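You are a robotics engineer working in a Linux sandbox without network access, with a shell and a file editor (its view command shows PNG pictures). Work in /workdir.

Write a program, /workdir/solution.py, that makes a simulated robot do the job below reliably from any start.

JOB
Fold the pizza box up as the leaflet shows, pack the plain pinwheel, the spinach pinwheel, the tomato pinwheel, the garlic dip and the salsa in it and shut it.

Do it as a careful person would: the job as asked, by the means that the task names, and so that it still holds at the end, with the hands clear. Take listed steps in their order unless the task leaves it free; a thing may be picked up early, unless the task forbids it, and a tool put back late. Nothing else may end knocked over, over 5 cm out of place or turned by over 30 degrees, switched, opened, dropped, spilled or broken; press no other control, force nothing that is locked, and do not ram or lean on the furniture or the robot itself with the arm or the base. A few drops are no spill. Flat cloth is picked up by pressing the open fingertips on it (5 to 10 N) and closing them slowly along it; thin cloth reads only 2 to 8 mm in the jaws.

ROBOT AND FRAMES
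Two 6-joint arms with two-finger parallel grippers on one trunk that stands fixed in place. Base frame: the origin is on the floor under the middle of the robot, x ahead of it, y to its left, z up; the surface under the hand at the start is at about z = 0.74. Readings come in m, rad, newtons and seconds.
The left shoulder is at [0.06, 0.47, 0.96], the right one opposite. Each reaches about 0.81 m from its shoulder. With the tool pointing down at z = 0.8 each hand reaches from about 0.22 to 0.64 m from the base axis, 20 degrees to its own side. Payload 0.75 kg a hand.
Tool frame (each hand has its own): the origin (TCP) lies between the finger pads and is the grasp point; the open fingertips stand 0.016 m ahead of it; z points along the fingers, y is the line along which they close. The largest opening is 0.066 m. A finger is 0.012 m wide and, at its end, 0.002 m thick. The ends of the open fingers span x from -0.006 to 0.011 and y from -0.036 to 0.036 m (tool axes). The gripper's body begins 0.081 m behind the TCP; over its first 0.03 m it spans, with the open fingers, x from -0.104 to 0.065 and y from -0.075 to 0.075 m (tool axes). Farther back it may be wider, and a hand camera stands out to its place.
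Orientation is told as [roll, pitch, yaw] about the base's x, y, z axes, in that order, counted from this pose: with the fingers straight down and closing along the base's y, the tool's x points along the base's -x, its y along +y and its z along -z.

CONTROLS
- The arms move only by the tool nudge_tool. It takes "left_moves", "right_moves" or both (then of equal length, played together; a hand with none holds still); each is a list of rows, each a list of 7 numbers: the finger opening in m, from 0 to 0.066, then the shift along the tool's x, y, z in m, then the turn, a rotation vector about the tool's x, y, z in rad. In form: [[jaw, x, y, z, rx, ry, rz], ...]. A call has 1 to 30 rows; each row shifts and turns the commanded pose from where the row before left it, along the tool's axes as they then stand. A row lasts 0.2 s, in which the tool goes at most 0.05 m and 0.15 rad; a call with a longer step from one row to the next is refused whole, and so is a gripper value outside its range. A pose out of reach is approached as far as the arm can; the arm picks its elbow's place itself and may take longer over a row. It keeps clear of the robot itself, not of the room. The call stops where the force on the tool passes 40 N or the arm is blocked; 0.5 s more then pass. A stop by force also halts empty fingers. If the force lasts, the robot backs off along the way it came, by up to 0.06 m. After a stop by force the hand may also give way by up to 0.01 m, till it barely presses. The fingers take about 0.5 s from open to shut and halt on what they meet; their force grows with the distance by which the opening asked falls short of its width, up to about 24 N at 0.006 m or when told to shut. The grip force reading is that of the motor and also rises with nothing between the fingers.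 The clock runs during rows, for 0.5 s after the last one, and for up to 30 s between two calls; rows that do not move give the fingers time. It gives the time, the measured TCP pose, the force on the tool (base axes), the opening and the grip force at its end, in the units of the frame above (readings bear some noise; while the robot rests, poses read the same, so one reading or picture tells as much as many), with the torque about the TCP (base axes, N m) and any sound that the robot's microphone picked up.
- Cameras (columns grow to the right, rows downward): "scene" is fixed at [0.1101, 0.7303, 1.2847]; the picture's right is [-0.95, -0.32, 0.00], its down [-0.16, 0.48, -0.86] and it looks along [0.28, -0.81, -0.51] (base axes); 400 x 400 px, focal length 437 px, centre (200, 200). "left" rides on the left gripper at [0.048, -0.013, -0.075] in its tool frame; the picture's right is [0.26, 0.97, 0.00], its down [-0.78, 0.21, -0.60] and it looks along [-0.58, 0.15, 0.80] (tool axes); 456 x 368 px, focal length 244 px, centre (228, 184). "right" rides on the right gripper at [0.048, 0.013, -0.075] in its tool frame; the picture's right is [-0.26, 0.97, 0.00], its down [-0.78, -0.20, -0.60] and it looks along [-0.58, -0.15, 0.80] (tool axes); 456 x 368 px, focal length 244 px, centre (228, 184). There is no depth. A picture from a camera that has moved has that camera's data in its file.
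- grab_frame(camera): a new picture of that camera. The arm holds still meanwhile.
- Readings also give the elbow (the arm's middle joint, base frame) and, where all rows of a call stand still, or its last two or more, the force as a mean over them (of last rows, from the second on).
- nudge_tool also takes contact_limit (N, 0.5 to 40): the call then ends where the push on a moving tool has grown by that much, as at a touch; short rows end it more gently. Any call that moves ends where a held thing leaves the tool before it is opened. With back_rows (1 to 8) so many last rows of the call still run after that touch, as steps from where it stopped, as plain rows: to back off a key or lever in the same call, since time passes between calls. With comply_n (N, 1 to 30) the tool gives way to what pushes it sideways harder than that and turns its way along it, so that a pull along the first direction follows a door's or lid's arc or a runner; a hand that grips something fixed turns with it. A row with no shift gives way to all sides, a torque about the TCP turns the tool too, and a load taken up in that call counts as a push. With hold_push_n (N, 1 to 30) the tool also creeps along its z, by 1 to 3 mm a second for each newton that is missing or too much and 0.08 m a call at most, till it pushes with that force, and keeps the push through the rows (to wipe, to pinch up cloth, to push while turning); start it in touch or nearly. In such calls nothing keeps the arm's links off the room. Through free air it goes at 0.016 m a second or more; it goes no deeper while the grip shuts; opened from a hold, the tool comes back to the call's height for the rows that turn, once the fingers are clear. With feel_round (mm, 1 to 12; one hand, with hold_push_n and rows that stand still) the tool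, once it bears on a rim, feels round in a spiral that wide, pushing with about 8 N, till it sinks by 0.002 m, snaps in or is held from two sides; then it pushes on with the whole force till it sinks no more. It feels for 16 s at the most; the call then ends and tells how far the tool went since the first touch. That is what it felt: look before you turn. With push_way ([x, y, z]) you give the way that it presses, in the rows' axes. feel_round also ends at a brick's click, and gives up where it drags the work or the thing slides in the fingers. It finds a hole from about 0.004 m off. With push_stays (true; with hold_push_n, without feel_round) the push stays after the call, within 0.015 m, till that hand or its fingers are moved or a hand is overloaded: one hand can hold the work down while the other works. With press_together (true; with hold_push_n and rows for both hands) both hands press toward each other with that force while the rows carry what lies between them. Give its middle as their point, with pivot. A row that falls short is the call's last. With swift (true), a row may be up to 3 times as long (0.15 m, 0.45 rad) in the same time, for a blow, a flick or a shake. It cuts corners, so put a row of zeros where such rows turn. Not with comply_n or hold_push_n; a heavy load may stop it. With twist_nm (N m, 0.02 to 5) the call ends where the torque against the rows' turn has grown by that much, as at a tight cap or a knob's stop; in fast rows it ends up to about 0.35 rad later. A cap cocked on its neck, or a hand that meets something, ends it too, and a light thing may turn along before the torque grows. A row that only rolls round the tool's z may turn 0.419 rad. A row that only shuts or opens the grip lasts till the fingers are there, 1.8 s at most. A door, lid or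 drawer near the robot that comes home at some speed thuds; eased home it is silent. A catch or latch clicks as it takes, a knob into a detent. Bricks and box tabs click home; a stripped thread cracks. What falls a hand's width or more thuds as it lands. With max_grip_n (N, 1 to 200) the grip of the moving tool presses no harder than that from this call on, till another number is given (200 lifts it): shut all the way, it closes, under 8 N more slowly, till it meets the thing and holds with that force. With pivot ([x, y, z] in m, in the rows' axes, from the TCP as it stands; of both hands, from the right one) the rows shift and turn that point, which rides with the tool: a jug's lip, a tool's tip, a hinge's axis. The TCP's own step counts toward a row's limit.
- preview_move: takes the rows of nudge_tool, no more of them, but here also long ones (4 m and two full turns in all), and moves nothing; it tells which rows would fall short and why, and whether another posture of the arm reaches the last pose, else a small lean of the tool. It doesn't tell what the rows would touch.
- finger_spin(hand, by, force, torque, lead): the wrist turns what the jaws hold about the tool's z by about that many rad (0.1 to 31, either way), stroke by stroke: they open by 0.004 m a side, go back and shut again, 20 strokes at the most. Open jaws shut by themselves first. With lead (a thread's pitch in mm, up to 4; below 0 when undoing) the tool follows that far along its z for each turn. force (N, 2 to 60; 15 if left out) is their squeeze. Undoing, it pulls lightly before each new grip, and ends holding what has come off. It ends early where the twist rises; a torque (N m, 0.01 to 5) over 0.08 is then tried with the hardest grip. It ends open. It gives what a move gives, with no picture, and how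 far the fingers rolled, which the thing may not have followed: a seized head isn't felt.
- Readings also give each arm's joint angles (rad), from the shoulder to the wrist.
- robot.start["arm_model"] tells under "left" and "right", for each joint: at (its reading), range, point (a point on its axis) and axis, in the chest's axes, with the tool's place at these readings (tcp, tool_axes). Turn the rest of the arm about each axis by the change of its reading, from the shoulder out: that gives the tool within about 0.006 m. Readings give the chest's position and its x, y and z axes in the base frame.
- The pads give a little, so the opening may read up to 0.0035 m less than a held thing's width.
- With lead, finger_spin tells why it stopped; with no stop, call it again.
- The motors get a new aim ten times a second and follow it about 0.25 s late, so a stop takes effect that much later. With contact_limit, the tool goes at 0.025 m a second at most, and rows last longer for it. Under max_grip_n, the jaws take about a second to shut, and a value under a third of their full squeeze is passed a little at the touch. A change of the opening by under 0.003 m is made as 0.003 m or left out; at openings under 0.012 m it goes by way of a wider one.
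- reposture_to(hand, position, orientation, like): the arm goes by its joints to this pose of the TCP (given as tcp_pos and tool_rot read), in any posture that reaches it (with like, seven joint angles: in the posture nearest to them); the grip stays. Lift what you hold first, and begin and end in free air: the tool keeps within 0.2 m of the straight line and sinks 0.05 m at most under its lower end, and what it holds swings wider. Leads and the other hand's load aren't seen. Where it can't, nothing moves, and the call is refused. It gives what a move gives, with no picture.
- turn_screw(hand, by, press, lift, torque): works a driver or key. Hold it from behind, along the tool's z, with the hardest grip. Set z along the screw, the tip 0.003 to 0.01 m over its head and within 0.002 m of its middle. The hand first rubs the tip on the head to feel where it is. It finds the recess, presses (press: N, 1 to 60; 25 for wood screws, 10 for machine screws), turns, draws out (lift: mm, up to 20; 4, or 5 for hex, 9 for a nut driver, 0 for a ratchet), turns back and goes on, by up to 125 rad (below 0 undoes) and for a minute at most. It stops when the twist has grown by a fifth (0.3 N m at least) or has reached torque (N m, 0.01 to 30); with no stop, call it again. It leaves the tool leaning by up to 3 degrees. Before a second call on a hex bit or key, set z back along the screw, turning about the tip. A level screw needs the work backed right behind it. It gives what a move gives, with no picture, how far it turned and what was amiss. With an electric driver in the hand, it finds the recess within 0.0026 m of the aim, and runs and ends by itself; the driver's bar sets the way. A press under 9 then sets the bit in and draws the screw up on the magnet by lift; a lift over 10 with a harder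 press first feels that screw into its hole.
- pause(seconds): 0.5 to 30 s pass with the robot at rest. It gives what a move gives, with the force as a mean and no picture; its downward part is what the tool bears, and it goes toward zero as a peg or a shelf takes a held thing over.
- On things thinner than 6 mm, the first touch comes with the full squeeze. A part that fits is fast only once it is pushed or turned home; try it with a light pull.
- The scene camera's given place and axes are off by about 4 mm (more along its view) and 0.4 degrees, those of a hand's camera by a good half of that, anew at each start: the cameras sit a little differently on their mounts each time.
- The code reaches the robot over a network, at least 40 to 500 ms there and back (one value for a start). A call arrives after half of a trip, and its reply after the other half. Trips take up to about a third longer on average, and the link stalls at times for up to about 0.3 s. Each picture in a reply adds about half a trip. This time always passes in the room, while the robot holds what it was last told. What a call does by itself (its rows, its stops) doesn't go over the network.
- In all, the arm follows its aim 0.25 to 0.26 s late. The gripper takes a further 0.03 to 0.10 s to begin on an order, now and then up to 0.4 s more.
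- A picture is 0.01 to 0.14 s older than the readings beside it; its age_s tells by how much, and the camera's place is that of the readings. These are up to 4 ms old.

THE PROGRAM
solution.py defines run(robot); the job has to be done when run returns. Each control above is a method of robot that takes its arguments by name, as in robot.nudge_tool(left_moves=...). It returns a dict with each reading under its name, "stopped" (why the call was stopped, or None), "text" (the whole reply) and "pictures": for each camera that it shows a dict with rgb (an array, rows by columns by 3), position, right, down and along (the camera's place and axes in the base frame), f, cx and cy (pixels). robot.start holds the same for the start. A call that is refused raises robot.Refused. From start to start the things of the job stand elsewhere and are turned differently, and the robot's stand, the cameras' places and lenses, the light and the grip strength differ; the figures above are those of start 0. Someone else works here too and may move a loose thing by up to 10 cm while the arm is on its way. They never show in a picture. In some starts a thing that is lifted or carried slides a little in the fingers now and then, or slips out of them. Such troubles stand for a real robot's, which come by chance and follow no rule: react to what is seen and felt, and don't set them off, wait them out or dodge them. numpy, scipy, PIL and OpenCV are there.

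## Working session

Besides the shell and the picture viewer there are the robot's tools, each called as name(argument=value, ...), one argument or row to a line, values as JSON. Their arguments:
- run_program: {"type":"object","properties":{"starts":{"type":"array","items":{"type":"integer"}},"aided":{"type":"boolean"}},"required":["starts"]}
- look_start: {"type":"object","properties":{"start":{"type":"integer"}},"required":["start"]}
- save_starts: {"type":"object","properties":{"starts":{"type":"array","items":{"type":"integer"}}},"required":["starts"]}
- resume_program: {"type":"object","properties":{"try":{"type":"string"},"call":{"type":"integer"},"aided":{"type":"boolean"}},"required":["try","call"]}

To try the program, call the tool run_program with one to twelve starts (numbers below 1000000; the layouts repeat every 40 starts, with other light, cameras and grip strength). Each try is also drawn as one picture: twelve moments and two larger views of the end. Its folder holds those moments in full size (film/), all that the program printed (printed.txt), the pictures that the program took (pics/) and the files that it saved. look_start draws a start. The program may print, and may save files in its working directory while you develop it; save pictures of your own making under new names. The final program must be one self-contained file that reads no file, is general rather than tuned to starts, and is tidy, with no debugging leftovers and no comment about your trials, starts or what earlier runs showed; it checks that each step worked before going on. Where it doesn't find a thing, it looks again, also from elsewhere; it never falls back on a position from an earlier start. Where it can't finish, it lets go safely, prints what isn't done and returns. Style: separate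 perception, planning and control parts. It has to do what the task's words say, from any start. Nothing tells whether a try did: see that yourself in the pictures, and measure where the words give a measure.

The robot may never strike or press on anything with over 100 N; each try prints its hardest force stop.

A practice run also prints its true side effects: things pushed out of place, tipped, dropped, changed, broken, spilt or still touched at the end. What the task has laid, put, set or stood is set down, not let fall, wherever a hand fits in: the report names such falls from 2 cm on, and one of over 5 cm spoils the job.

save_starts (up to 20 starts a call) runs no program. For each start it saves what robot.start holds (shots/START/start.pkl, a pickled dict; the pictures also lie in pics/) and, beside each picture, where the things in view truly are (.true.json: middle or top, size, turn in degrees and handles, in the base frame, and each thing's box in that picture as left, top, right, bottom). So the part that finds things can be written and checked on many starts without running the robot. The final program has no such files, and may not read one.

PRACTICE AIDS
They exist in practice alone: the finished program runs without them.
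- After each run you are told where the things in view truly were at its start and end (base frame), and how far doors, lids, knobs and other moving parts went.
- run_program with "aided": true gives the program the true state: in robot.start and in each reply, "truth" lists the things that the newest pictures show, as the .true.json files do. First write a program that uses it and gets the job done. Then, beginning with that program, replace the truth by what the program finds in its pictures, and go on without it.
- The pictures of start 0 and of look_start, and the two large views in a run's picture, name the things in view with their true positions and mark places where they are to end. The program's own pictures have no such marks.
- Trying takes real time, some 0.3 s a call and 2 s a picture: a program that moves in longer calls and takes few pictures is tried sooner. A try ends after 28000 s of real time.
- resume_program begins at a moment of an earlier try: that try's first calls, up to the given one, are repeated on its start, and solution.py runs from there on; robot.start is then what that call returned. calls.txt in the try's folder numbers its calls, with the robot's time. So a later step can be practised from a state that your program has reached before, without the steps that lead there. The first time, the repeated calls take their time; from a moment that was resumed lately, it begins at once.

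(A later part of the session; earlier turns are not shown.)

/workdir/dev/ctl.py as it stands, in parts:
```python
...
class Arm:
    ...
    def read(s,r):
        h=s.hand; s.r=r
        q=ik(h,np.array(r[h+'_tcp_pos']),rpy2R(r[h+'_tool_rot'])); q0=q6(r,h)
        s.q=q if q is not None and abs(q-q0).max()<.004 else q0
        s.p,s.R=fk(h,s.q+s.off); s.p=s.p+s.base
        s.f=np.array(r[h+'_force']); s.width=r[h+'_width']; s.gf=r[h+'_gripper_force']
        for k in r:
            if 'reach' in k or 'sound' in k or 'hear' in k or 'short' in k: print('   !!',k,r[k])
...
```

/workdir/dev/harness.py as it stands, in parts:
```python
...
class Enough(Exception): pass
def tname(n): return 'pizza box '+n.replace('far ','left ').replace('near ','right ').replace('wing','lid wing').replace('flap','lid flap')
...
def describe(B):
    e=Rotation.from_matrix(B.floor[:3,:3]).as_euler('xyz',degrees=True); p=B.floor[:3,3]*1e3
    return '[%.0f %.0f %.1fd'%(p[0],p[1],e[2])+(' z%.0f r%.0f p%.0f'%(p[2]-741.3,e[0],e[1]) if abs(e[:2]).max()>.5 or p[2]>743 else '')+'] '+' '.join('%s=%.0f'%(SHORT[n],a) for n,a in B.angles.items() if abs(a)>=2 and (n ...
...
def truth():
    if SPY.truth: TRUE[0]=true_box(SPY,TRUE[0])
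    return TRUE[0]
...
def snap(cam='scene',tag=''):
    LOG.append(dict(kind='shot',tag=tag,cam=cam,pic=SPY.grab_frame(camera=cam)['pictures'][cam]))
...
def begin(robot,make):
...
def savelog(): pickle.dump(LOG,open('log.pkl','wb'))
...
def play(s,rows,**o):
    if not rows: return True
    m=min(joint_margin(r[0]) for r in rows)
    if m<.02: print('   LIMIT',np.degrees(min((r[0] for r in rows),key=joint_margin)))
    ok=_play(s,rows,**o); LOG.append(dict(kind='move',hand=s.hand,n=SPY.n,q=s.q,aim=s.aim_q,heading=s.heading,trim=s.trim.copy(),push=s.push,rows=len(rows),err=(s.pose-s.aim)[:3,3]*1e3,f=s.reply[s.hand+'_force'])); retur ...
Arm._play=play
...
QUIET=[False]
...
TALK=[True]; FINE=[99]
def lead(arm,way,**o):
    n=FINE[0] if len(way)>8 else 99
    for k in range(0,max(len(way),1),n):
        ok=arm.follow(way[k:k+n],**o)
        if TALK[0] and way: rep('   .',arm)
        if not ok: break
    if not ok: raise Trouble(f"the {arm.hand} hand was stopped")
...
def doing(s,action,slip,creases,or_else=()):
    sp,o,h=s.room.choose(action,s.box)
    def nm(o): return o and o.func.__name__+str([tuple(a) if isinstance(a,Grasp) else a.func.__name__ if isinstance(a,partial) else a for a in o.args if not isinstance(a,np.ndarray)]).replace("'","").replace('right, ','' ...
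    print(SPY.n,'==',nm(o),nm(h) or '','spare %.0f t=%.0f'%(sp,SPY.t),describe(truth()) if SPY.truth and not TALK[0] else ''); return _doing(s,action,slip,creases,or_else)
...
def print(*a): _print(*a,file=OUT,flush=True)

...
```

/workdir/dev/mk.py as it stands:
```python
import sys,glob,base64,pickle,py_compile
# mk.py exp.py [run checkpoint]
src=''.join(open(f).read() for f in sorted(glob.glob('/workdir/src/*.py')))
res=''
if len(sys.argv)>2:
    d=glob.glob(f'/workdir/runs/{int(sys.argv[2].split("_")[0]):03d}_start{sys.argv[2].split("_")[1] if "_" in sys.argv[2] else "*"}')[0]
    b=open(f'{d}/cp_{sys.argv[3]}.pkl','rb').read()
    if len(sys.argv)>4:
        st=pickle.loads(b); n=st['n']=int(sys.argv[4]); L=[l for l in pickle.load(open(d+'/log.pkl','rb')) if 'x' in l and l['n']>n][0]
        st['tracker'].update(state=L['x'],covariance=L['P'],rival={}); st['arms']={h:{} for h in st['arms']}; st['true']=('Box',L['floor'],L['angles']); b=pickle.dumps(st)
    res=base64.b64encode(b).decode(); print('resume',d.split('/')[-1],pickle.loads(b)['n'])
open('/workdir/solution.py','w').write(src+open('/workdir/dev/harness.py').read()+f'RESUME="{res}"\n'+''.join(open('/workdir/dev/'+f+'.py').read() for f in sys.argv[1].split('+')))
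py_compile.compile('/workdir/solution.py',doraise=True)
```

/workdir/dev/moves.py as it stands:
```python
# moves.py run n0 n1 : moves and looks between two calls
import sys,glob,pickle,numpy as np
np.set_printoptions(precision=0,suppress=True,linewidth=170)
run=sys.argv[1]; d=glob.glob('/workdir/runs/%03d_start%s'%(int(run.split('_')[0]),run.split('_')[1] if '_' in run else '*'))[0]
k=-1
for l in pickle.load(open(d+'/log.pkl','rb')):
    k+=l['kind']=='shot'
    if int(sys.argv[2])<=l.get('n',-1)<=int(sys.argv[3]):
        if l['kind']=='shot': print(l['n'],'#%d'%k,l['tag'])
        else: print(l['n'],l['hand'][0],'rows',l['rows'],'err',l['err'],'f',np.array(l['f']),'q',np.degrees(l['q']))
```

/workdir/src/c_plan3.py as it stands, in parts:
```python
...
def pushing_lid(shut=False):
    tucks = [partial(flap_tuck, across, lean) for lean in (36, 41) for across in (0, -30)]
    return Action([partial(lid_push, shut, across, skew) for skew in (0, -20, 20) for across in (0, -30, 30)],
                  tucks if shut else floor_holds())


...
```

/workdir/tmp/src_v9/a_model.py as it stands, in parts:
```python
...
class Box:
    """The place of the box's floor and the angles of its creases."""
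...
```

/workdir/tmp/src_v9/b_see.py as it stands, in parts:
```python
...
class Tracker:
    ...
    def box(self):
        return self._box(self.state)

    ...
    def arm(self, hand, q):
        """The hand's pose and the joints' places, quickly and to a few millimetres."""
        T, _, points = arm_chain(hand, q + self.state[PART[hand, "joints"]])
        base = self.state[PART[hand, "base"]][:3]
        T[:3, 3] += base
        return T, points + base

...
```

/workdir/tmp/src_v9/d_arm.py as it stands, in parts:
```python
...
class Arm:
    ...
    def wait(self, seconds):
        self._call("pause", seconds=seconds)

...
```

```bash
cd /workdir && sed -n 1,244p src/a_model.py
```

```text
"""Fold a pizza box from its flat blank, pack five things in it and shut it.

Parts of this file: models (arm, gripper, box), perception, control, planning, and the job.
Poses are 4 x 4 matrices in metres; a hand's pose is that of the point midway between its
fingertips. Places on the box are given in millimetres and angles in degrees.
"""
import itertools
import re
from collections import namedtuple
from contextlib import contextmanager, suppress
from functools import partial

import cv2
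import numpy as np
from scipy.optimize import linear_sum_assignment
from scipy.sparse.csgraph import dijkstra
from scipy.spatial.transform import Rotation

# ======================================================================================
# MODELS
# ======================================================================================

MM = 0.001
TABLE = 0.74
X, Y, Z = np.eye(3)


def pose(rotation=np.eye(3), position=(0, 0, 0)):
    T = np.zeros((4, 4))
    T[:3, :3], T[:3, 3], T[3, 3] = rotation, position, 1
    return T


def shift(x=0.0, y=0.0, z=0.0):
    """A translation given in millimetres."""
    return pose(position=(x * MM, y * MM, z * MM))


def spin(vector):
    """The rotation matrix of a rotation vector."""
    return cv2.Rodrigues(np.asarray(vector, float))[0]


def turn(axis, degrees):
    return pose(spin(axis * np.radians(degrees)))


def rotation_vector(R):
    return Rotation.from_matrix(R[:3, :3]).as_rotvec()


def inverse(T):
    return pose(T[:3, :3].T, -T[:3, :3].T @ T[:3, 3])


def apply(T, points):
    return np.asarray(points) @ T[:3, :3].T + T[:3, 3]


def blend(A, B, k):
    return pose(A[:3, :3] @ spin(k * rotation_vector(A[:3, :3].T @ B[:3, :3])),
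                A[:3, 3] + k * (B[:3, 3] - A[:3, 3]))


def apart(A, B):
    """How far two poses are from each other, with a turn counted as the way of a point 0.15 m out."""
    return np.hypot(np.linalg.norm((A - B)[:3, 3]), 0.15 * np.linalg.norm(rotation_vector(inverse(A) @ B)))


def steps(first, last, most):
    """Values from just after `first` to `last`, at most `most` apart."""
    return np.linspace(first, last, max(1, int(np.ceil(abs(last - first) / most))) + 1)[1:]


# ---- the arms ------------------------------------------------------------------------

SIGN = {"left": -1, "right": 1}
OTHER = {"left": "right", "right": "left"}
SHOULDER = {"left": np.array([0.06, 0.47, 0.96]), "right": np.array([0.06, -0.47, 0.96])}
UPPER_ARM, FOREARM, HAND = np.array([0.05955, 0.0, 0.3]), 0.3, 0.2157
JOINT_RANGE = np.array([[-3.05, -1.815, 0.035, -3.05, -1.83, -3.05], [3.05, 1.222, 3.107, 3.05, 2.2, 3.05]])
WRIST_TO_TOOL = np.array([[0, 0, 1], [0, 1, 0], [-1, 0, 0.0]])
DOWN = pose(np.diag([-1.0, 1.0, -1.0]))
TIP_TO_TCP = shift(z=-16)
OPEN = 66.0


def read_pose(reply, hand):
    """A hand's pose as the robot reads it."""
    turned = Rotation.from_euler("xyz", reply[hand + "_tool_rot"]).as_matrix()
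    return pose(turned, reply[hand + "_tcp_pos"]) @ DOWN @ inverse(TIP_TO_TCP)


def arm_chain(hand, q):
    """The hand's pose, the joints' axes and a point on each axis."""
    s, shoulder = SIGN[hand], SHOULDER[hand]
    waist = spin(Z * s * q[0])
    elbow = shoulder + waist @ spin(Y * q[1]) @ UPPER_ARM
    fore = waist @ spin(Y * (q[1] + q[2] - np.pi / 2))
    wrist = elbow + fore[:, 0] * FOREARM
    rolled = fore @ spin(X * s * q[3])
    last = rolled @ spin(Y * q[4]) @ spin(X * s * q[5])
    axes = np.array([s * Z, waist[:, 1], waist[:, 1], s * fore[:, 0], rolled[:, 1], s * last[:, 0]])
    points = np.array([shoulder, shoulder, elbow, elbow, wrist, wrist])
    return pose(last @ WRIST_TO_TOOL, wrist + last[:, 0] * HAND), axes, points


def arm_joints(hand, T, like=None):
    """The joint angles for a hand pose, elbow up; None if it is too far.
    With `like`, the wrist takes the posture nearest to those angles."""
    s = SIGN[hand]
    w = T[:3, 3] - T[:3, 2] * HAND - SHOULDER[hand]
    upper, far = np.linalg.norm(UPPER_ARM), np.linalg.norm(w)
    if not 0.02 < far < upper + FOREARM - 1e-4:
        return None
    yaw, bend = np.arctan2(w[1], w[0]), np.arctan2(UPPER_ARM[0], UPPER_ARM[2])
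    lift = np.arccos((upper ** 2 + far ** 2 - FOREARM ** 2) / (2 * upper * far))
    q1 = np.pi / 2 - np.arcsin(w[2] / far) - lift - bend
    q2 = np.pi + bend - np.arccos((upper ** 2 + FOREARM ** 2 - far ** 2) / (2 * upper * FOREARM))
    M = (spin(Z * yaw) @ spin(Y * (q1 + q2 - np.pi / 2))).T @ T[:3, :3] @ WRIST_TO_TOOL.T
    q = np.array([s * yaw, q1, q2, s * np.arctan2(M[1, 0], -M[2, 0]),
                  np.arccos(np.clip(M[0, 0], -1, 1)), s * np.arctan2(M[0, 1], M[0, 2])])
    if like is None:
        return q
    both = [like + (p - like + np.pi) % (2 * np.pi) - np.pi for p in (q, other_wrist(q))]
    return min(both, key=lambda p: np.abs(p - like).sum())


def other_wrist(q):
    """The same hand pose with the forearm rolled half a turn."""
    return (q * [1, 1, 1, 1, -1, 1] + [0, 0, 0, np.pi, 0, np.pi] + np.pi) % (2 * np.pi) - np.pi


def joint_margin(q):
    return min((q - JOINT_RANGE[0]).min(), (JOINT_RANGE[1] - q).min())


def gravity_torques(hand, q):
    T, axes, points = arm_chain(hand, q)
    torque = np.zeros(6)
    for mass, centre, joints in ((0.8, (points[1] + points[2]) / 2, 2), (0.6, (points[2] + points[4]) / 2, 4),
                                 (0.8, points[4] + T[:3, 2] * 0.08, 6)):
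        lever = centre - points[:joints]
        torque[:joints] += 9.81 * mass * (axes[:joints, 1] * lever[:, 0] - axes[:joints, 0] * lever[:, 1])
    return torque


# ---- the box -------------------------------------------------------------------------
# The blank's own frame lies in the middle of the floor, halfway through the card:
# u points to the far side, v to the front wall.

CARD = 2.6
SIDES = {"far": 1, "near": -1}


class Panel:
    """A stiff piece of the blank. Its frame sits on its crease: x runs out over the panel,
    y along the crease, and z out of the face that ends up inside the box."""

    def __init__(self, parent, crease, heading, outline):
        self.parent = parent
        self.flat = shift(*crease) @ turn(Z, heading)
        self.outline = apply(inverse(self.flat), np.c_[outline, np.zeros(len(outline))] * MM)
        x, y = self.outline[:, 0], self.outline[:, 1]
        if (x * np.roll(y, -1) - y * np.roll(x, -1)).sum() < 0:
            self.outline = self.outline[::-1]
        self.length = x.max() / MM


def _panels():
    def both(half):
        return half + [(-u, v) for u, v in half[::-1]]

    panels = {
        "floor": Panel(None, (0, 0), 0, both([(96.5, -101.6), (96.5, 101.6)])),
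        "front wall": Panel("floor", (0, 101.6), 90, both([(98, 101.6), (98, 150.5)])),
        "wall top": Panel("front wall", (0, 150.5), 90, both([(96, 150.5), (96, 157.4)])),
        "inner wall": Panel("wall top", (0, 157.4), 90, both(
            [(94.5, 157.4), (92, 203), (71, 203), (68, 206), (37, 206), (34, 203)])),
        "back wall": Panel("floor", (0, -101.6), -90, both([(96.5, -101.6), (96.5, -150.8)])),
        "lid": Panel("back wall", (0, -150.8), -90, both([(92.2, -150.8), (92.2, -343.5)])),
        "flap": Panel("lid", (0, -343.5), -90, both([(86, -343.5), (75, -383.5)])),
    }
    for side, s in SIDES.items():
        def sided(points):
            return [(s * u, v) for u, v in points]

        panels[side + " side"] = Panel("floor", (s * 96.5, 0), 90 - 90 * s, sided(
            [(96.5, -98.2), (145.5, -98.2), (145.5, 98.2), (96.5, 98.2)]))
        panels[side + " front ear"] = Panel(side + " side", (s * 122, 98.2), 90, sided(
            [(100, 98.2), (143.5, 98.2), (143.5, 138), (134, 156.4), (100, 156.4)]))
        panels[side + " back ear"] = Panel(side + " side", (s * 122, -98.2), -90, sided(
            [(100, -98.2), (143.5, -98.2), (143.5, -138), (134, -156.4), (100, -156.4)]))
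        panels[side + " wing"] = Panel("lid", (s * 92.2, -250), 90 - 90 * s, sided(
            [(92.2, -157), (103.5, -161.5), (114, -171.5), (122.3, -185), (131.1, -201), (131.1, -322), (92.2, -337)]))
    return panels


PANELS = _panels()
CREASES = list(PANELS)[1:]
HINGES = {name: inverse(PANELS[PANELS[name].parent].flat) @ PANELS[name].flat for name in CREASES}


def lineage(name):
    """A panel and the panels that carry it."""
    return [name] + lineage(PANELS[name].parent) if name else []


class Box:
    """The place of the box's floor and the angles of its creases."""

    def __init__(self, floor, angles):
        self.floor, self.angles, self._frames = floor, dict(angles), {"floor": floor}

    def bent(self, angles):
        return Box(self.floor, {**self.angles, **angles})

    def placed(self, floor):
        return Box(floor, self.angles)

    def frame(self, name):
        if name not in self._frames:
            self._frames[name] = self.crease(name) @ turn(Y, -self.angles[name])
        return self._frames[name]

    def frames(self):
        return {name: self.frame(name) for name in PANELS}

    def crease(self, name):
        """The frame that a panel would have if it lay flat with the one that carries it."""
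        return self.frame(PANELS[name].parent) @ HINGES[name]


def on_table(x, y, yaw):
    return pose(spin(Z * yaw), (x, y, TABLE + CARD * MM / 2))


# ---- the other things ----------------------------------------------------------------

LEAFLET_LEAN, LEAFLET = turn(Y, 28.6), np.array([0, 415, 301])
TRAY, TRAY_FLOOR, TRAY_RIM = np.array([270, 170, 12]), 4, 9
GOODS = "plain pinwheel", "spinach pinwheel", "tomato pinwheel", "garlic dip", "salsa"
RADIUS, HEIGHT = 24.8, 20      # each of them is such a disc
HELD = np.array([3.5, 0, -6])  # the place in the hand's frame where the pads hold one
```

```bash
cd /workdir && sed -n '36,70p' runs/069_start57/out.txt | cut -c1-220; sed -n '24,62p' runs/069_start87/out.txt | cut -c1-220
```

```text
266 DONE b t=660 [361 -229 -6.8d] FS=82 FFE=82 FBE=-2 NS=83 NFE=80 NBE=-3 
267 == handling[(far side, 27, 0, 1, 0, 84), slide]  spare 14 t=662 [361 -229 -6.8d] FS=82 FFE=82 FBE=-2 NS=83 NFE=80 NBE=-3
275 == handling[(near side, 30, 65, 1, 45, None), tip] hold_down[left, (0, 135, 1.3), 30, 100, 14] spare 14 t=682 [401 -130 0.5d] FS=84 FFE=82 FBE=-2 NS=83 NFE=80 NBE=-3
296 == roll_over[40, -1, 15] hold_down[(30, -35, 1.3), 34, -90, 66.0] spare 14 t=746 [401 -131 0.7d] FW=27 FS=84 FFE=83 FBE=-2 NS=81 NFE=80 NBE=-3
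   STOP 325 stopped in row 1 (left hand): the held thing left the tool; the commanded pose is now the measured one
   STOP 328 stopped in row 1 (left hand): the held thing left the tool; the commanded pose is now the measured one
   STOP 335 stopped in row 1 (left hand): the held thing left the tool; the commanded pose is now the measured one
   !! 338 heard click, click
338    grip w8.2 g32 89.6 80.2 100.3 tab v95.2 z0.0 (-48 92 5.8) (-48 100 5.7) lean1  
338    latched w8.2 g32 89.6 80.2 100.3 tab v95.2 z0.0 (-48 92 5.8) (-48 100 5.7) lean1  
353 DONE c t=842 [400 -133 0.0d] FW=90 WT=80 IW=99 FS=89 FFE=90 FBE=-2 NS=89 NFE=90 NBE=-3 
354 == handling[(far back ear, 36, 4, 1, 102, None), bend] hold_down[left, (-30, 38, 1.3), 32, 90, 66.0] spare 14 t=844 [400 -133 0.0d] FBE=-2 NBE=-3
374 == handling[(near back ear, 36, -4, 1, -102, None), bend] hold_down[left, (45, 22, 1.3), 39, 112, 66.0] spare 10 t=903 [399 -131 0.3d] FBE=85 NBE=-3
403 DONE d t=994 [403 -135 5.0d] FBE=85 NBE=77 
404 == handling[(front wall, 27, 0, 1, 0, None), slide]  spare 14 t=996 [403 -135 5.0d] FBE=85 NBE=77
415 == handling[(front wall, 27, 0, -1, 0, None), tip]  spare 14 t=1021 [378 -97 0.7d] FBE=85 NBE=77
428 == handling[(front wall, 27, 0, 1, 0, None), slide]  spare 14 t=1065 [377 -93 0.4d] BW=15 L=7 FBE=86 NBE=77
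431   #101 r diff m52 s9.7 z0 err -7 -5 0.1d WT=54+31~1 IW=59+35~1 FS=85+3~0 FBE=86-4~3 NS=85+3~0
fold the far wing up: the box is not where it was; trying again
433 == handling[(far wing, 22, -54, 1, -78, None), bend] hold_down[left, (0, 10, 1.3), 32, 100, 66.0] spare 14 t=1080 [377 -93 0.4d] BW=15 L=7 FBE=86 NBE=77
452 == handling[(far wing, 26, 0, 1, 0, 84), bend] hold_down[left, (0, 10, 1.3), 32, 100, 66.0] spare 14 t=1134 [378 -94 0.4d] BW=15 L=4 FBE=86 FWi=62 NBE=77
469   #110 r diff m500 s1.7 z2 err -0 14 0.3d FW=52+37~0 WT=55+31~1 IW=60+34~1 BW=15-7~2 L=7-4~2 FS=86+3~0 FBE=86-6~6
474 == handling[(near wing, 22, 54, 1, 90, None), bend] hold_down[left, (0, 10, 1.3), 32, 100, 66.0] spare 7 t=1193 [379 -92 0.9d] BW=12 L=7 FBE=86 FWi=85 NBE=77
489 == handling[(near wing, 26, 0, 1, 0, 84), bend] hold_down[left, (0, 10, 1.3), 32, 100, 66.0] spare 14 t=1259 [380 -92 1.1d] BW=12 L=-3 FL=-11 FBE=86 FWi=85 NBE=77 NWi=62
506 == handling[(front wall, 27, 0, -1, 0, None), tip]  spare 14 t=1337 [379 -91 0.5d] BW=8 FL=-11 FBE=86 FWi=85 NBE=77 NWi=82
510   #121 r diff m84 s8.2 z0 err -2 -8 -0.9d FW=52+37~0 WT=55+31~1 IW=60+34~1 BW=8+5~1 L=-0-6~1 FL=-11+11~0 FS=86+3~0 FBE=86-13~1 FWi=85-5~1 NBE=77-4~11
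fold the flap up: the box is not where it was; trying again
512 == handling[(front wall, 27, 0, -1, 0, None), tip]  spare 14 t=1356 [379 -91 0.4d] BW=8 FL=-11 FBE=86 FWi=85 NBE=77 NWi=82
514   #123 r diff m70 s8.9 z0 err -1 -1 -0.4d FW=52+37~0 WT=55+31~1 IW=60+34~1 BW=8+4~1 L=-0-7~1 FL=-11+11~0 FS=86+3~0 FBE=86-13~2 FWi=85-3~1 NBE=77-5~3 NWi=82-3~1
523   #124 r diff m332 s1.8 z8 err -3 19 -1.0d FW=52+37~0 WT=55+31~1 IW=60+34~1 FL=-9+9~0 FS=85+3~0 FBE=85-13~3 NS=85+3~0 NBE=77-4~3 NWi=82-3~2
526 == handling[(front wall, 27, 0, 1, 0, None), slide]  spare 14 t=1401 [382 -134 0.7d] BW=13 FL=-9 FBE=85 FWi=85 NBE=77 NWi=82
529   #127 r diff m101 s8.4 z1 err -7 -5 -0.4d FW=16+73~0 WT=44+42~1 IW=48+46~1 BW=13+3~1 L=-1-4~1 FL=-9+9~0 FS=85+3~0 FBE=85-13~3 FWi=85-4~2 NS=85+3~0 NFE=82+8~1 NBE=77-4~3 NWi=82-3~2
fold the flap up: the box is not where it was; trying again
531 == handling[(front wall, 27, 0, 1, 0, None), slide]  spare 14 t=1417 [382 -134 0.7d] BW=13 FL=-9 FBE=85 FWi=85 NBE=77 NWi=82
533   #129 r diff m101 s8.1 z1 err -7 -5 -0.6d FW=16+73~0 WT=44+42~1 IW=48+46~1 BW=13+3~1 L=-1-4~1 FL=-9+9~0 FS=85+3~0 FBE=85-12~3 FWi=85-4~2 NS=85+3~0 NFE=82+8~1 NBE=77-4~4 NWi=82-3~3
243 DONE b t=704 [359 -229 -7.2d] FS=83 FFE=82 FBE=-3 NS=82 NFE=80 NBE=-3 
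244 == handling[(far side, 27, 0, 1, 0, 84), slide]  spare 14 t=706 [359 -229 -7.2d] FS=83 FFE=82 FBE=-3 NS=82 NFE=80 NBE=-3
253 == handling[(far side, 30, -65, 1, -45, None), tip] hold_down[left, (0, 135, 1.3), 30, 100, 14] spare 14 t=731 [362 -173 -5.5d] FS=84 FFE=82 FBE=-3 NS=82 NFE=80 NBE=-3
272 == roll_over[40, -1, 27] hold_down[(0, -35, 1.3), 34, -90, 66.0] spare 10 t=794 [363 -174 -5.7d] FW=27 FS=82 FFE=82 FBE=-3 NS=82 NFE=81 NBE=-3
   STOP 302 stopped in row 1 (left hand): the held thing left the tool; the commanded pose is now the measured one
   STOP 303 stopped in row 1 (left hand): the held thing left the tool; the commanded pose is now the measured one
   STOP 306 stopped in row 1 (left hand): the held thing left the tool; the commanded pose is now the measured one
   STOP 313 stopped in row 1 (left hand): the held thing left the tool; the commanded pose is now the measured one
316    grip w8.1 g32 89.8 74.4 105.9 tab v95.2 z0.7 (-38 95 7.1) (-38 103 7.0) lean1  
318    grip w8.1 g32 89.7 78.7 101.7 tab v95.2 z0.2 (-39 94 12.9) (-39 102 12.9) lean0  
319    grip8 w8.9 g9 89.6 78.7 101.7 tab v95.2 z0.2 (-38 94 12.9) (-38 103 12.9) lean0  
   !! 323 heard click, click
324    latched w9.6 g7 89.6 80.2 100.2 tab v95.2 z0.0 (-47 93 6.7) (-47 103 6.2) lean2  
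338 DONE c t=909 [362 -173 -5.3d] FW=90 WT=80 IW=99 FS=89 FFE=90 FBE=-3 NS=89 NFE=90 NBE=-3 
339 == handling[(front wall, 27, 0, 1, 0, None), slide]  spare 14 t=911 [362 -173 -5.3d] FBE=-3 NBE=-3
350 == handling[(far back ear, 36, 4, 1, 102, None), bend] hold_down[left, (-30, 38, 1.3), 32, 90, 66.0] spare 14 t=945 [368 -103 0.3d] FBE=-3 NBE=-3
369 == handling[(near back ear, 36, -4, 1, -102, None), bend] hold_down[left, (40, 36, 1.3), 37, 98, 66.0] spare 14 t=1010 [369 -103 0.0d] FBE=85 NBE=-3
393   #88 r diff m234 s2.6 z0 err 4 -1 0.5d WT=91-5~1 IW=88+6~1
394   #89 r diff* m145 s3.9 z3 err -57 62 -3.3d WT=91-5~1 IW=88+6~1 NBE=85-4~2
399 DONE d t=1098 [370 -108 1.0d] FBE=85 NBE=85 
400 == handling[(front wall, 27, 0, -1, 0, None), tip]  spare 14 t=1100 [370 -108 1.0d] FBE=85 NBE=85
414 == handling[(far wing, 22, -54, 1, -65, None), bend] hold_down[left, (0, 10, 1.3), 32, 100, 66.0] spare 14 t=1155 [370 -109 0.9d] BW=26 FBE=86 NBE=84
433 == handling[(far wing, 26, 0, 1, 0, 84), bend] hold_down[left, (0, 10, 1.3), 32, 100, 66.0] spare 14 t=1215 [370 -108 0.1d] BW=26 FBE=86 FWi=64 NBE=84
450 == handling[(near wing, 22, 54, 1, 90, None), bend] hold_down[left, (0, 10, 1.3), 32, 100, 66.0] spare 14 t=1270 [371 -108 0.2d] BW=26 FBE=86 FWi=84 NBE=84
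468 == handling[(near wing, 26, 0, 1, 0, 84), bend] hold_down[left, (0, 10, 1.3), 32, 100, 66.0] spare 14 t=1325 [371 -108 0.3d] BW=27 L=-3 FBE=86 FWi=84 NBE=84 NWi=62
485 == handling[(far wing, 26, 0, 1, 0, 84), bend] hold_down[left, (0, 10, 1.3), 32, 100, 66.0] spare 14 t=1383 [372 -108 -0.0d] BW=25 FL=-10 FBE=86 FWi=84 NBE=84 NWi=84
503 == handling[(flap, 20, 0, 1, 0, None), bend] hold_down[left, (0, 20, 1.3), 38, 115, 66.0] spare 14 t=1446 [372 -111 -0.8d] BW=24 FL=-10 FBE=86 FWi=84 NBE=84 NWi=84
509   #117 r uncl m3 s1.0 z0 err 4 -1 -0.3d IW=91+3~1 FWi=84-3~1 NBE=84-3~5
fold the flap up: the fingers missed the card; trying again
519 == handling[(flap, 20, 0, 1, 0, None), bend] hold_down[left, (0, 20, 1.3), 38, 115, 66.0] spare 14 t=1488 [374 -108 -2.0d] BW=24 FL=-9 FBE=86 FWi=84 NBE=85 NWi=84
525   #121 r uncl m10 s1.0 z0 err 4 -2 0.1d WT=90-4~1 IW=91+3~1 FWi=84-4~1 NBE=84-4~5
fold the flap up: the fingers missed the card; trying again
534 == handling[(flap, 20, 0, 1, 0, None), bend] hold_down[left, (0, 20, 1.3), 38, 115, 66.0] spare 14 t=1525 [375 -108 -1.6d] BW=24 FL=-9 FBE=86 FWi=84 NBE=84 NWi=84
540   #125 r uncl m0 s1.2 z0 err 3 0 -0.1d WT=91-5~1 IW=91+3~1 FWi=84-4~1 NBE=84-4~5
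fold the flap up: the fingers missed the card; trying again
550 == handling[(flap, 20, 0, 1, 0, None), bend] hold_down[left, (0, 20, 1.3), 38, 115, 66.0] spare 14 t=1568 [377 -108 -0.8d] BW=25 FL=-9 FBE=86 FWi=84 NBE=84 NWi=84
556   #129 r uncl m40 s0.7 z0 err 6 -4 0.2d WT=93-7~1 IW=86+8~1 FWi=84-5~1 NBE=84-4~5
569 DONE e t=1627 [374 -102 -1.3d] BW=25 FL=84 FBE=86 FWi=84 NBE=84 NWi=84 
570 == lid_push[False, 0, 0] hold_down[left, (0, 10, 1.3), 32, 100, 66.0] spare 14 t=1630 [374 -102 -1.3d] BW=25 FL=84 FBE=86 FWi=84 NBE=84 NWi=84
```

```bash
cd /workdir && grep -h "DONE c" runs/068_*/out.txt runs/069_*/out.txt | cut -c1-90; for s in 17 80 81 82 85 89 93 95 96 98; do echo "=== $s"; grep -n "trying again\|TROUBLE\|passed its limit" runs/069_start$s/out.txt | grep -v "shut the lid" | cut -c1-150 | head; done; sed -n '18,31p' runs/069_start57/out.txt | cut -c1-200
```

```text
330 DONE c t=839 [376 -149 4.5d] FW=90 WT=80 IW=99 FS=90 FFE=90 FBE=-3 NS=90 NFE=90 NBE=-3
303 DONE c t=693 [384 -134 5.9d] FW=90 WT=82 IW=97 FS=89 FFE=90 FBE=-3 NS=89 NFE=90 NBE=-3
334 DONE c t=832 [385 -149 -1.4d] FW=90 WT=80 IW=99 FS=89 FFE=90 FBE=-3 NS=89 NFE=90 NBE=-
312 DONE c t=735 [385 -173 -4.5d] FW=90 WT=80 IW=99 FS=89 FFE=90 FBE=-2 NS=89 NFE=90 NBE=-
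566 DONE c t=1226 [375 -145 0.0d] FW=90 WT=80 IW=99 FS=89 FFE=90 FBE=-3 NS=89 NFE=90 NBE=-
318 DONE c t=799 [383 -155 0.2d] FW=90 WT=81 IW=98 FS=89 FFE=90 FBE=-3 NS=89 NFE=90 NBE=-3
296 DONE c t=674 [378 -174 -5.3d] FW=90 WT=81 IW=98 FS=89 FFE=90 FBE=-3 NS=89 NFE=90 NBE=-
341 DONE c t=761 [379 -151 -0.2d] FW=90 WT=80 IW=99 FS=89 FFE=90 FBE=-3 NS=89 NFE=90 NBE=-
370 DONE c t=805 [372 -144 4.6d] FW=90 WT=80 IW=99 FS=89 FFE=90 FBE=-3 NS=89 NFE=90 NBE=-3
289 DONE c t=756 [379 -159 -0.6d] FW=90 WT=80 IW=99 FS=89 FFE=90 FBE=-3 NS=89 NFE=90 NBE=-
323 DONE c t=842 [384 -158 -0.2d] FW=90 WT=80 IW=99 FS=89 FFE=90 FBE=-3 NS=89 NFE=90 NBE=-
329 DONE c t=764 [363 -170 -4.8d] FW=90 WT=81 IW=98 FS=89 FFE=90 FBE=-2 NS=89 NFE=90 NBE=-
383 DONE c t=972 [394 -131 0.8d] FW=90 WT=80 IW=99 FS=89 FFE=90 FBE=-3 NS=89 NFE=90 NBE=-3
353 DONE c t=842 [400 -133 0.0d] FW=90 WT=80 IW=99 FS=89 FFE=90 FBE=-2 NS=89 NFE=90 NBE=-3
332 DONE c t=752 [390 -161 -0.8d] FW=90 WT=80 IW=99 FS=89 FFE=90 FBE=-3 NS=89 NFE=90 NBE=-
368 DONE c t=881 [377 -124 1.4d] FW=90 WT=83 IW=96 FS=89 FFE=90 FBE=-2 NS=89 NFE=90 NBE=-3
332 DONE c t=789 [394 -159 0.3d] FW=90 WT=80 IW=99 FS=89 FFE=90 FBE=-3 NS=89 NFE=90 NBE=-3
302 DONE c t=671 [392 -130 -0.3d] FW=90 WT=80 IW=99 FS=89 FFE=90 FBE=-3 NS=89 NFE=90 NBE=-
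338 DONE c t=909 [362 -173 -5.3d] FW=90 WT=80 IW=99 FS=89 FFE=90 FBE=-3 NS=89 NFE=90 NBE=-
457 DONE c t=1103 [378 -149 0.0d] FW=89 WT=90 IW=89 FS=89 FFE=90 FBE=-2 NS=89 NFE=90 NBE=-
364 DONE c t=916 [381 -156 -0.8d] FW=90 WT=80 IW=99 FS=89 FFE=90 FBE=-3 NS=89 NFE=90 NBE=-
340 DONE c t=764 [381 -157 -1.1d] FW=90 WT=80 IW=99 FS=90 FFE=90 FBE=-3 NS=90 NFE=90 NBE=-
312 DONE c t=725 [377 -148 0.8d] FW=90 WT=80 IW=99 FS=89 FFE=90 FBE=-2 NS=89 NFE=90 NBE=-3
320 DONE c t=843 [391 -157 -0.0d] FW=90 WT=80 IW=99 FS=89 FFE=90 FBE=-2 NS=89 NFE=90 NBE=-
=== 17
25:   STOP 219 stopped in row 7 (right hand): the force on the tool passed its limit at 40 N (the readings are from after the stop); th
26:fold the near side up: the right hand was stopped; trying again
75:   STOP 641 stopped in row 8 (right hand): the force on the tool passed its limit at 40 N (the readings are from after the stop); th
=== 80
=== 81
38:roll the front wall over: the ears do not give way; trying again
79:   STOP 636 stopped in row 8 (right hand): the force on the tool passed its limit at 40 N (the readings are from after the stop); th
=== 82
=== 85
64:pack the five things: the tomato pinwheel is not in the fingers; trying again
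=== 89
15:   STOP 145 stopped in row 6 (right hand): the force on the tool passed its limit at 40 N (the readings are from after the stop); th
16:fold the near side up: the right hand was stopped; trying again
36:roll the front wall over: the inner wall does not go home; trying again
=== 93
68:pack the five things: the salsa is not in the fingers; trying again
=== 95
19:   STOP 176 stopped in row 5 (right hand): the force on the tool passed its limit at 40 N (the readings are from after the stop); th
20:fold the near side up: the right hand was stopped; trying again
44:turn the far back ear in: the box is not where it was; trying again
64:pack the five things: the plain pinwheel is not in the fingers; trying again
82:pack the five things: the salsa is not in the fingers; trying again
90:   STOP 656 stopped in row 8 (right hand): the force on the tool passed its limit at 40 N (the readings are from after the stop); th
=== 96
=== 98
151 == edge_lift[near back ear, 1, 0]  spare 14 t=363 [395 -222 0.0d] FS=84 FBE=-3
163 == handling[(near back ear, 40, -4, 1, -3, 47), bend]  spare 5 t=385 [398 -219 -2.1d] FS=84 FBE=-3 NBE=20
173 == edge_lift[near side, 1, 0]  spare 14 t=412 [402 -217 -2.6d] FS=84 FBE=-3 NS=21 NBE=24
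183 == squeeze_up[near side, 1, 0]  spare 14 t=434 [414 -218 -2.9d] FS=84 FBE=-3 NS=32 NBE=24
   STOP 187 stopped in row 6 (right hand): the force on the tool passed its limit at 40 N (the readings are from after the stop); th
fold the near side up: the right hand was stopped; trying again
192 == squeeze_up[near side, 1, 0]  spare 14 t=451 [419 -220 -3.2d] FS=84 FBE=-3 NS=32 NBE=24
   STOP 196 stopped in row 11 (right hand): the force on the tool passed its limit at 41 N (the readings are from after the stop); t
fold the near side up: the right hand was stopped; trying again
201 == squeeze_up[near side, 1, 0]  spare 14 t=472 [434 -220 -3.7d] FS=84 FBE=-2 NS=32 NBE=24
   STOP 205 stopped in row 10 (right hand): the force on the tool passed its limit at 44 N (the readings are from after the stop); t
fold the near side up: the right hand was stopped; trying again
212 == squeeze_up[near side, 1, 0]  spare 14 t=495 [443 -222 -4.1d] FS=83 FBE=-2 NS=33 NBE=23
221 == handling[(near side, 33, 0, 1, 0, 84), bend]  spare 14 t=520 [442 -223 -4.5d] FS=83 FBE=-2 NS=57 NBE=22
```

```bash
cd /workdir && python3 dev/moves.py 69_87 503 520 | cut -c1-170; sed -n '505,519p' runs/069_start87/calls.txt | tr '\n' ';'; cat dev/show.py
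```

```text
503 #115 r fits m462 s0.2 z2 err 4 -1 -0.2d IW=91+3~1 NBE=84-3~5
504 r rows 26 err [-2.  0. -3.] f [ 0.  2. -4.] q [-13. -24. 111.   1.  94. -13.]
505 l rows 4 err [-2. -2. -1.] f [ 2. -1.  4.] q [ 59.  44.  75.  13.  24. -14.]
506 #116 l fits m366 s0.0 z2 err 4 -1 -0.3d IW=91+3~1 FWi=84-3~1 NBE=84-3~5
507 l rows 10 err [2. 2. 6.] f [ 2. -2. 26.] q [ 58.  52.  74.  16.  19. -19.]
508 r rows 23 err [-1. -0. -1.] f [-2.  4.  4.] q [-42.  40. 107.  51. 100. -65.]
509 #117 r uncl m3 s1.0 z0 err 4 -1 -0.3d IW=91+3~1 FWi=84-3~1 NBE=84-3~5
510 r rows 6 err [-1.  1. -1.] f [ 4. -3. -5.] q [-33.  38. 116.  58.  93. -68.]
511 r rows 1 err [-1.  2. -1.] f [ 5. -3. -6.] q [-33.  38. 116.  58.  92. -69.]
512 r rows 1 err [-1.  2. -1.] f [-2.  1.  0.] q [-33.  38. 116.  58.  92. -69.]
513 r rows 3 err [-1. -1. -3.] f [-5.  4.  4.] q [-39.  40. 110.  53.  98. -66.]
514 l rows 9 err [ 1. -0.  0.] f [ 6. -9. -5.] q [ 58.  37.  87.  16.  19. -17.]
516 r rows 32 err [-2. -0. -4.] f [ 5. -0.  1.] q [ 11. -22. 132.   8.  63. -14.]
517 #118 r fits m585 s0.0 z0 err 5 -3 -0.4d WT=88-3~1 IW=91+3~1 FWi=84-4~2 NBE=85-4~5
518 r rows 13 err [-1. -1. -3.] f [2. 0. 4.] q [-18. -12. 142.  38.  41. -65.]
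519 #119 r fits m316 s0.0 z1 err 4 -3 -0.3d WT=88-3~1 IW=91+3~1 FWi=84-4~2 NBE=85-4~5
520 r rows 15 err [-2.  1. -2.] f [-1. -1. -4.] q [-13. -24. 111.   1.  94. -13.]
505 1455.6 s nudge_tool;506 1456.0 s grab_frame;507 1459.1 s nudge_tool;508 1464.7 s nudge_tool;509 1465.0 s grab_frame;510 1467.6 s nudge_tool;511 1468.7 s nudge_tool;512 1470.4 s nudge_tool;513 1471.9 s nudge_tool;514 1474.6 s nudge_tool;515 1482.0 s nudge_tool;516 1483.2 s nudge_tool;517 1483.5 s grab_frame;518 1487.8 s nudge_tool;519 1488.2 s grab_frame;# show.py run cols scale idx...   overlays of logged looks -> tmp/m.png  (idx with 't' suffix: truth angles, 'r': raw)
exec(open('/workdir/dev/lib.py').read())
def load(run):
    d=glob.glob('/workdir/runs/%03d_start%s'%(int(run.split('_')[0]),run.split('_')[1] if '_' in run else '*'))[0]
    return d,[l for l in pickle.load(open(d+'/log.pkl','rb')) if l['kind']=='shot']
def setup(d,l):
    tr=Tracker(startof(int(d.split('start')[-1]))) if 'lens' not in l else Tracker.__new__(Tracker)
    if 'lens' in l: tr.mount,tr.lens,tr.white,tr.free_views={l['cam']:l['mount']},{l['cam']:l['lens']},{},{}
    tr.rival={}; tr.lookalikes=l.get('alike',[]); tr.state,tr.covariance=l['x'].copy(),l['P'].copy(); tr.white[l['cam']]=l['white']
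    return tr,tr.sight(*l['args'],l['pic']['rgb'])
if __name__=='__main__':
    d,L=load(sys.argv[1]); ims=[]
    for a in sys.argv[4:]:
        l=L[int(a.rstrip('r'))]
        if 'x' not in l or a[-1]=='r':
            im=Image.fromarray(l['pic']['rgb']); ImageDraw.Draw(im).text((2,2),a+' '+l['tag'][:50],fill=(255,255,0)); ims.append(im); continue
        tr,si=setup(d,l); ims.append(overlay(tr,si,l['pic']['rgb'],l['fit'],a+' '+l['tag']))
    montage(ims,int(sys.argv[2]),float(sys.argv[3]))
```

```bash
cd /workdir && for s in 17 81 95 85; do echo "=== $s"; awk '/DONE d/{f=1} /DONE f/{print; f=0} f' runs/069_start$s/out.txt | grep "==\|DONE" | sed 's/hold_down\[[^]]*\]//; s/FBE=[0-9]* //; s/NBE=[0-9]* //' | cut -c1-170; done
```

```text
=== 17
423 DONE d t=1084 [394 -126 2.8d] 
424 == handling[(front wall, 27, 0, 1, 0, None), slide]  spare 14 t=1085 [394 -126 2.8d] NBE=84
435 == handling[(front wall, 27, 0, -1, 0, None), tip]  spare 14 t=1139 [379 -98 -0.0d] NBE=84
445 == handling[(far wing, 22, -54, 1, -65, None), bend]  spare 14 t=1198 [379 -100 0.3d] BW=26 NBE=84
463 == handling[(far wing, 26, 0, 1, 0, 84), bend]  spare 14 t=1276 [379 -99 0.0d] BW=26 L=-3 FWi=63 NBE=84
480 == handling[(near wing, 22, 54, 1, 90, None), bend]  spare 11 t=1349 [380 -99 0.5d] BW=26 FWi=84 NBE=84
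495 == handling[(near wing, 26, 0, 1, 0, 84), bend]  spare 14 t=1413 [380 -99 0.0d] BW=25 L=-3 FL=-10 FWi=84 NWi=62
510 == handling[(flap, 20, 0, 1, 0, None), bend]  spare 14 t=1460 [379 -100 0.0d] BW=28 FL=-10 FWi=84 NWi=80
530 DONE e t=1517 [380 -100 0.2d] BW=22 FL=83 FWi=84 NWi=80 
531 == lid_push[False, 0, 0]  spare 14 t=1519 [380 -100 0.2d] BW=22 FL=83 FWi=84 NWi=80
546 ==   spare 14 t=1564 [379 -99 0.4d] BW=40 L=9 FL=83 FWi=84 NWi=80
555 DONE f t=1589 [379 -99 0.2d] BW=39 L=9 FL=83 FWi=84 NWi=80 
=== 81
413 DONE d t=1013 [385 -130 6.3d] 
414 == handling[(front wall, 27, 0, 1, 0, None), slide]  spare 14 t=1015 [385 -130 6.3d] NBE=83
424 == handling[(front wall, 27, 0, -1, 0, None), tip]  spare 14 t=1041 [377 -103 0.3d] NBE=82
435 == handling[(far wing, 22, -54, 1, -78, None), bend]  spare 14 t=1081 [375 -104 0.5d] BW=25 NBE=82
453 == handling[(far wing, 26, 0, 1, 0, 84), bend]  spare 14 t=1138 [375 -107 -0.1d] BW=25 L=-3 FL=-6 FWi=62 NBE=83
471 == handling[(near wing, 22, 54, 1, 90, None), bend]  spare 9 t=1194 [374 -107 -0.1d] BW=25 L=-2 FL=-6 FWi=83 NBE=83
486 == handling[(near wing, 26, 0, 1, 0, 84), bend]  spare 14 t=1237 [374 -108 0.1d] BW=25 L=-4 FL=-10 FWi=83 NWi=62
501 == handling[(flap, 20, 0, 1, 0, None), bend]  spare 14 t=1285 [374 -108 0.2d] BW=25 L=-4 FL=-10 FWi=83 NWi=83
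519 DONE e t=1339 [377 -108 0.3d] BW=25 FL=82 FWi=83 NWi=83 
520 == lid_push[False, 0, 0]  spare 14 t=1340 [377 -108 0.3d] BW=25 FL=82 FWi=83 NWi=83
533 ==   spare 14 t=1382 [378 -110 0.5d] BW=23 L=8 FL=82 FWi=83 NWi=83
542 DONE f t=1407 [378 -110 0.6d] BW=39 L=8 FL=82 FWi=83 NWi=83 
=== 95
393 DONE d t=929 [385 -159 2.8d] 
394 == handling[(front wall, 27, 0, 1, 0, None), slide]  spare 14 t=930 [385 -159 2.8d] NBE=81
404 == handling[(front wall, 27, 0, -1, 0, None), tip]  spare 14 t=955 [375 -102 0.0d] NBE=81
414 == handling[(far wing, 22, -54, 1, -65, None), bend]  spare 14 t=992 [370 -103 0.3d] BW=26 NBE=82
432 == handling[(far wing, 26, 0, 1, 0, 84), bend]  spare 14 t=1045 [370 -103 0.3d] BW=26 FWi=62 NBE=82
450 == handling[(near wing, 22, 54, 1, 90, None), bend]  spare 14 t=1101 [370 -102 0.3d] BW=26 L=-2 FWi=83 NBE=82
465 == handling[(near wing, 26, 0, 1, 0, 84), bend]  spare 14 t=1142 [371 -101 0.8d] BW=26 L=-5 FL=-10 FWi=83 NWi=62
480 == handling[(flap, 20, 35, 1, 0, None), bend]  spare 14 t=1187 [370 -100 0.5d] BW=21 L=-3 FL=-10 FWi=83 NWi=80
502 DONE e t=1244 [370 -100 0.6d] BW=21 L=-4 FL=83 FWi=83 NWi=80 
503 == lid_push[False, -30, 0]  spare -1 t=1245 [370 -100 0.6d] BW=21 L=-4 FL=83 FWi=83 NWi=80
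518 ==   spare 14 t=1323 [370 -99 0.7d] BW=20 L=-4 FL=83 FWi=83 NWi=80
527 DONE f t=1348 [370 -99 0.7d] BW=38 L=-4 FL=83 FWi=83 NWi=80 
=== 85
349 DONE d t=800 [396 -136 4.6d] 
350 == handling[(front wall, 27, 0, 1, 0, None), slide]  spare 14 t=801 [396 -136 4.6d] NBE=82
360 == handling[(front wall, 27, 0, -1, 0, None), tip]  spare 14 t=828 [375 -102 5.0d] NBE=82
370 == handling[(far wing, 22, -54, 1, -78, None), bend]  spare 14 t=864 [373 -102 5.2d] BW=26 NBE=82
387 == handling[(far wing, 26, 0, 1, 0, 84), bend]  spare 14 t=916 [372 -101 5.0d] BW=26 L=-2 FWi=62 NBE=82
406 == handling[(near wing, 22, 54, 1, 78, None), bend]  spare 14 t=968 [372 -101 4.9d] BW=25 FWi=84 NBE=82
421 == handling[(near wing, 26, 0, 1, 0, 84), bend]  spare 14 t=1007 [371 -100 4.6d] BW=25 L=-2 FWi=84 NWi=62
436 == handling[(flap, 20, 0, 1, 0, None), bend]  spare 14 t=1054 [371 -100 4.4d] BW=25 L=-3 FWi=84 NWi=84
453 == handling[(flap, 20, 0, 1, 0, None), bend]  spare 14 t=1103 [370 -100 4.8d] BW=25 FL=82 FWi=84 NWi=84
469 DONE e t=1142 [371 -101 4.8d] BW=25 FL=83 FWi=84 NWi=83 
470 == lid_push[False, 0, 0]  spare 14 t=1144 [371 -101 4.8d] BW=25 FL=83 FWi=84 NWi=83
483 ==   spare 14 t=1185 [371 -102 4.7d] BW=24 FL=83 FWi=84 NWi=83
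492 DONE f t=1211 [371 -103 4.8d] BW=39 FL=83 FWi=84 NWi=83 
```

```bash
cd /workdir && python3 - <<'E'
s=open('dev/harness.py').read()
s=s.replace("rows=len(rows),err=","rows=len(rows),w=s.width,g=s.squeeze,err=")
open('dev/harness.py','w').write(s)
s=open('dev/moves.py').read()
s=s.replace("'f',np.array(l['f']),","'push',l['push'][0],'f',np.array(l['f']),'w%.1f'%l.get('w',-1),")
open('dev/moves.py','w').write(s)
E
cat > dev/h12.py <<'E'
def lidrep(tag,W):
    B=truth(); a=lambda n:SPY.truth[tname(n)]['now'] if tname(n) in SPY.seen else np.nan; A=W.right
    print(SPY.n,tag,'BW%.1f L%.1f FWi%.1f NWi%.1f FS%.1f NS%.1f FL%.1f'%tuple(a(n) for n in('back wall','lid','far wing','near wing','far side','near side','flap')),
          describe(Box(B.floor,{})),'e',(A.pose-A.aim)[:3,3]*1e3,'f',np.array(A.reply['right_force']),'fl',np.array(A.reply['left_force']))
def run(robot):
    W=begin(robot,Job); QUIET[0]=True; TALK[0]=False; LIMIT[0]=SPY.t+300
    try:
        with W.doing(pushing_lid(shut=True),5,{}) as (arm,plan):
            W.lead(arm,plan['near']); n=0
            for k,step in enumerate(plan['work']):
                W.lead(arm,[step])
                if step.box.angles['lid']>19:
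                    if n%5==0: snap()
                    n+=1; arm.wait(.5); lidrep('cmd%.0f'%step.box.angles['lid'],W)
                    if np.linalg.norm(arm.reply['right_force'])>30: break
            snap('right'); snap('left'); snap(); arm.wait(5); lidrep('held',W)
            raise Enough()
    except (Trouble,Enough) as t: print('TROUBLE',repr(t))
    finally: savelog()
E
python3 dev/mk.py h12 69_81 g
```

```text
resume 069_start81 629
```

resume_program(
  try="069_start81",
  call=629,
  aided=true,
)

```text
start 81: the program ran to its end; ended at 1640 s after 60 calls; force stops 0; side effects: pizza box lid is still touched; picture: runs/070_start81/film.png
truly, at the start (base frame, m): pizza box middle [0.378, -0.132, 0.741], turned 179.0 degrees; plain pinwheel middle [0.498, 0.265, 0.754], turned -84.0 degrees; pizza box inside top [0.378, -0.134, 0.743], turned 179.0 degrees; spinach pinwheel middle [0.413, 0.257, 0.754], turned -14.0 degrees; tomato pinwheel middle [0.328, 0.249, 0.754], turned 56.0 degrees; garlic dip middle [0.466, 0.18, 0.754], turned 96.0 degrees; salsa middle [0.376, 0.171, 0.754], turned 96.0 degrees; pizza box front wall middle [0.381, -0.006, 0.741], turned to -0.0 degrees (shut 90.0, open 0.0); pizza box wall top middle [0.381, 0.022, 0.741], turned to -0.0 degrees (shut 90.0, open 0.0); pizza box right front ear middle [0.26, -0.002, 0.741], turned to -0.0 degrees (shut 90.0, open 0.0); pizza box inner wall middle [0.382, 0.049, 0.741], turned to 0.0 degrees (shut 90.0, open 0.0); pizza box right side middle [0.257, -0.129, 0.741], turned to 0.0 degrees (shut 90.0, open 0.0); pizza box left front ear middle [0.502, -0.007, 0.741], turned to -0.0 degrees (shut 90.0, open 0.0); small orange t-shirt middle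 [0.422, 0.468, 0.772], its own corners (two of the hem, then the upper outer ends) [[0.501, 0.473, 0.741], [0.429, 0.465, 0.741], [0.373, 0.567, 0.741], [0.477, 0.391, 0.741]], the middle of its top edge [0.338, 0.491, 0.745], 20% lying open; pizza box left side middle [0.499, -0.135, 0.741], turned to 0.0 degrees (shut 90.0, open 0.0); black serving tray middle [0.417, 0.216, 0.746], turned 96.0 degrees
truly, at the end (base frame, m): pizza box middle [0.385, -0.093, 0.741], turned -180.0 degrees; plain pinwheel middle [0.424, -0.125, 0.753], turned 166.0 degrees; spinach pinwheel middle [0.344, -0.129, 0.753], turned -149.0 degrees; tomato pinwheel middle [0.38, -0.089, 0.753], turned 81.0 degrees; pizza box lid middle [0.386, -0.129, 0.863], turned to 40.5 degrees (shut 90.0, open 0.0); pizza box back wall middle [0.386, -0.194, 0.766], turned to 91.2 degrees (shut 90.0, open 0.0); pizza box wall top middle [0.385, 0.006, 0.79], turned to 93.1 degrees (shut 90.0, open 0.0); pizza box right back ear middle [0.315, -0.183, 0.766], turned to 107.8 degrees (shut 90.0, open 0.0); pizza box right lid wing middle [0.29, -0.113, 0.853], turned to 80.1 degrees (shut 90.0, open 0.0); pizza box left back ear middle [0.456, -0.182, 0.766], turned to 108.1 degrees (shut 90.0, open 0.0); pizza box front wall middle [0.385, 0.009, 0.766], turned to 89.4 degrees (shut 90.0, open 0.0); pizza box left lid wing middle [0.481, -0.112, 0.853], turned to 79.9 degrees (shut 90.0, open 0.0); pizza box lid flap middle [0.385, -0.049, 0.923], turned to 82.4 degrees (shut 90.0, open 0.0); pizza box right side middle [0.289, -0.094, 0.766], turned to 89.6 degrees (shut 90.0, open 0.0); pizza box left side middle [0.482, -0.092, 0.766], turned to 89.6 degrees (shut 90.0, open 0.0); black serving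 tray middle [0.417, 0.216, 0.746], turned 96.0 degrees
truly, parts that move: pizza box front wall turns from 90 (shut) to 0 (open) degrees: -0 at the start, -0 to 92.8 on the way, 89.4 at the end; pizza box wall top turns from 90 (shut) to 0 (open) degrees: -0 at the start, -0 to 93.8 on the way, 93.1 at the end; pizza box right front ear turns from 90 (shut) to 0 (open) degrees: -0 at the start, -10.8 to 146.8 on the way, 89.6 at the end; pizza box inner wall turns from 90 (shut) to 0 (open) degrees: 0 at the start, 0 to 109.6 on the way, 86 at the end; pizza box right side turns from 90 (shut) to 0 (open) degrees: 0 at the start, -0.1 to 141.2 on the way, 89.6 at the end; pizza box left front ear turns from 90 (shut) to 0 (open) degrees: -0 at the start, -16.4 to 143.9 on the way, 89.6 at the end; pizza box left side turns from 90 (shut) to 0 (open) degrees: 0 at the start, -0.1 to 143.5 on the way, 89.6 at the end; pizza box back wall turns from 90 (shut) to 0 (open) degrees: -0 at the start, -8.5 to 91.3 on the way, 91.2 at the end
```

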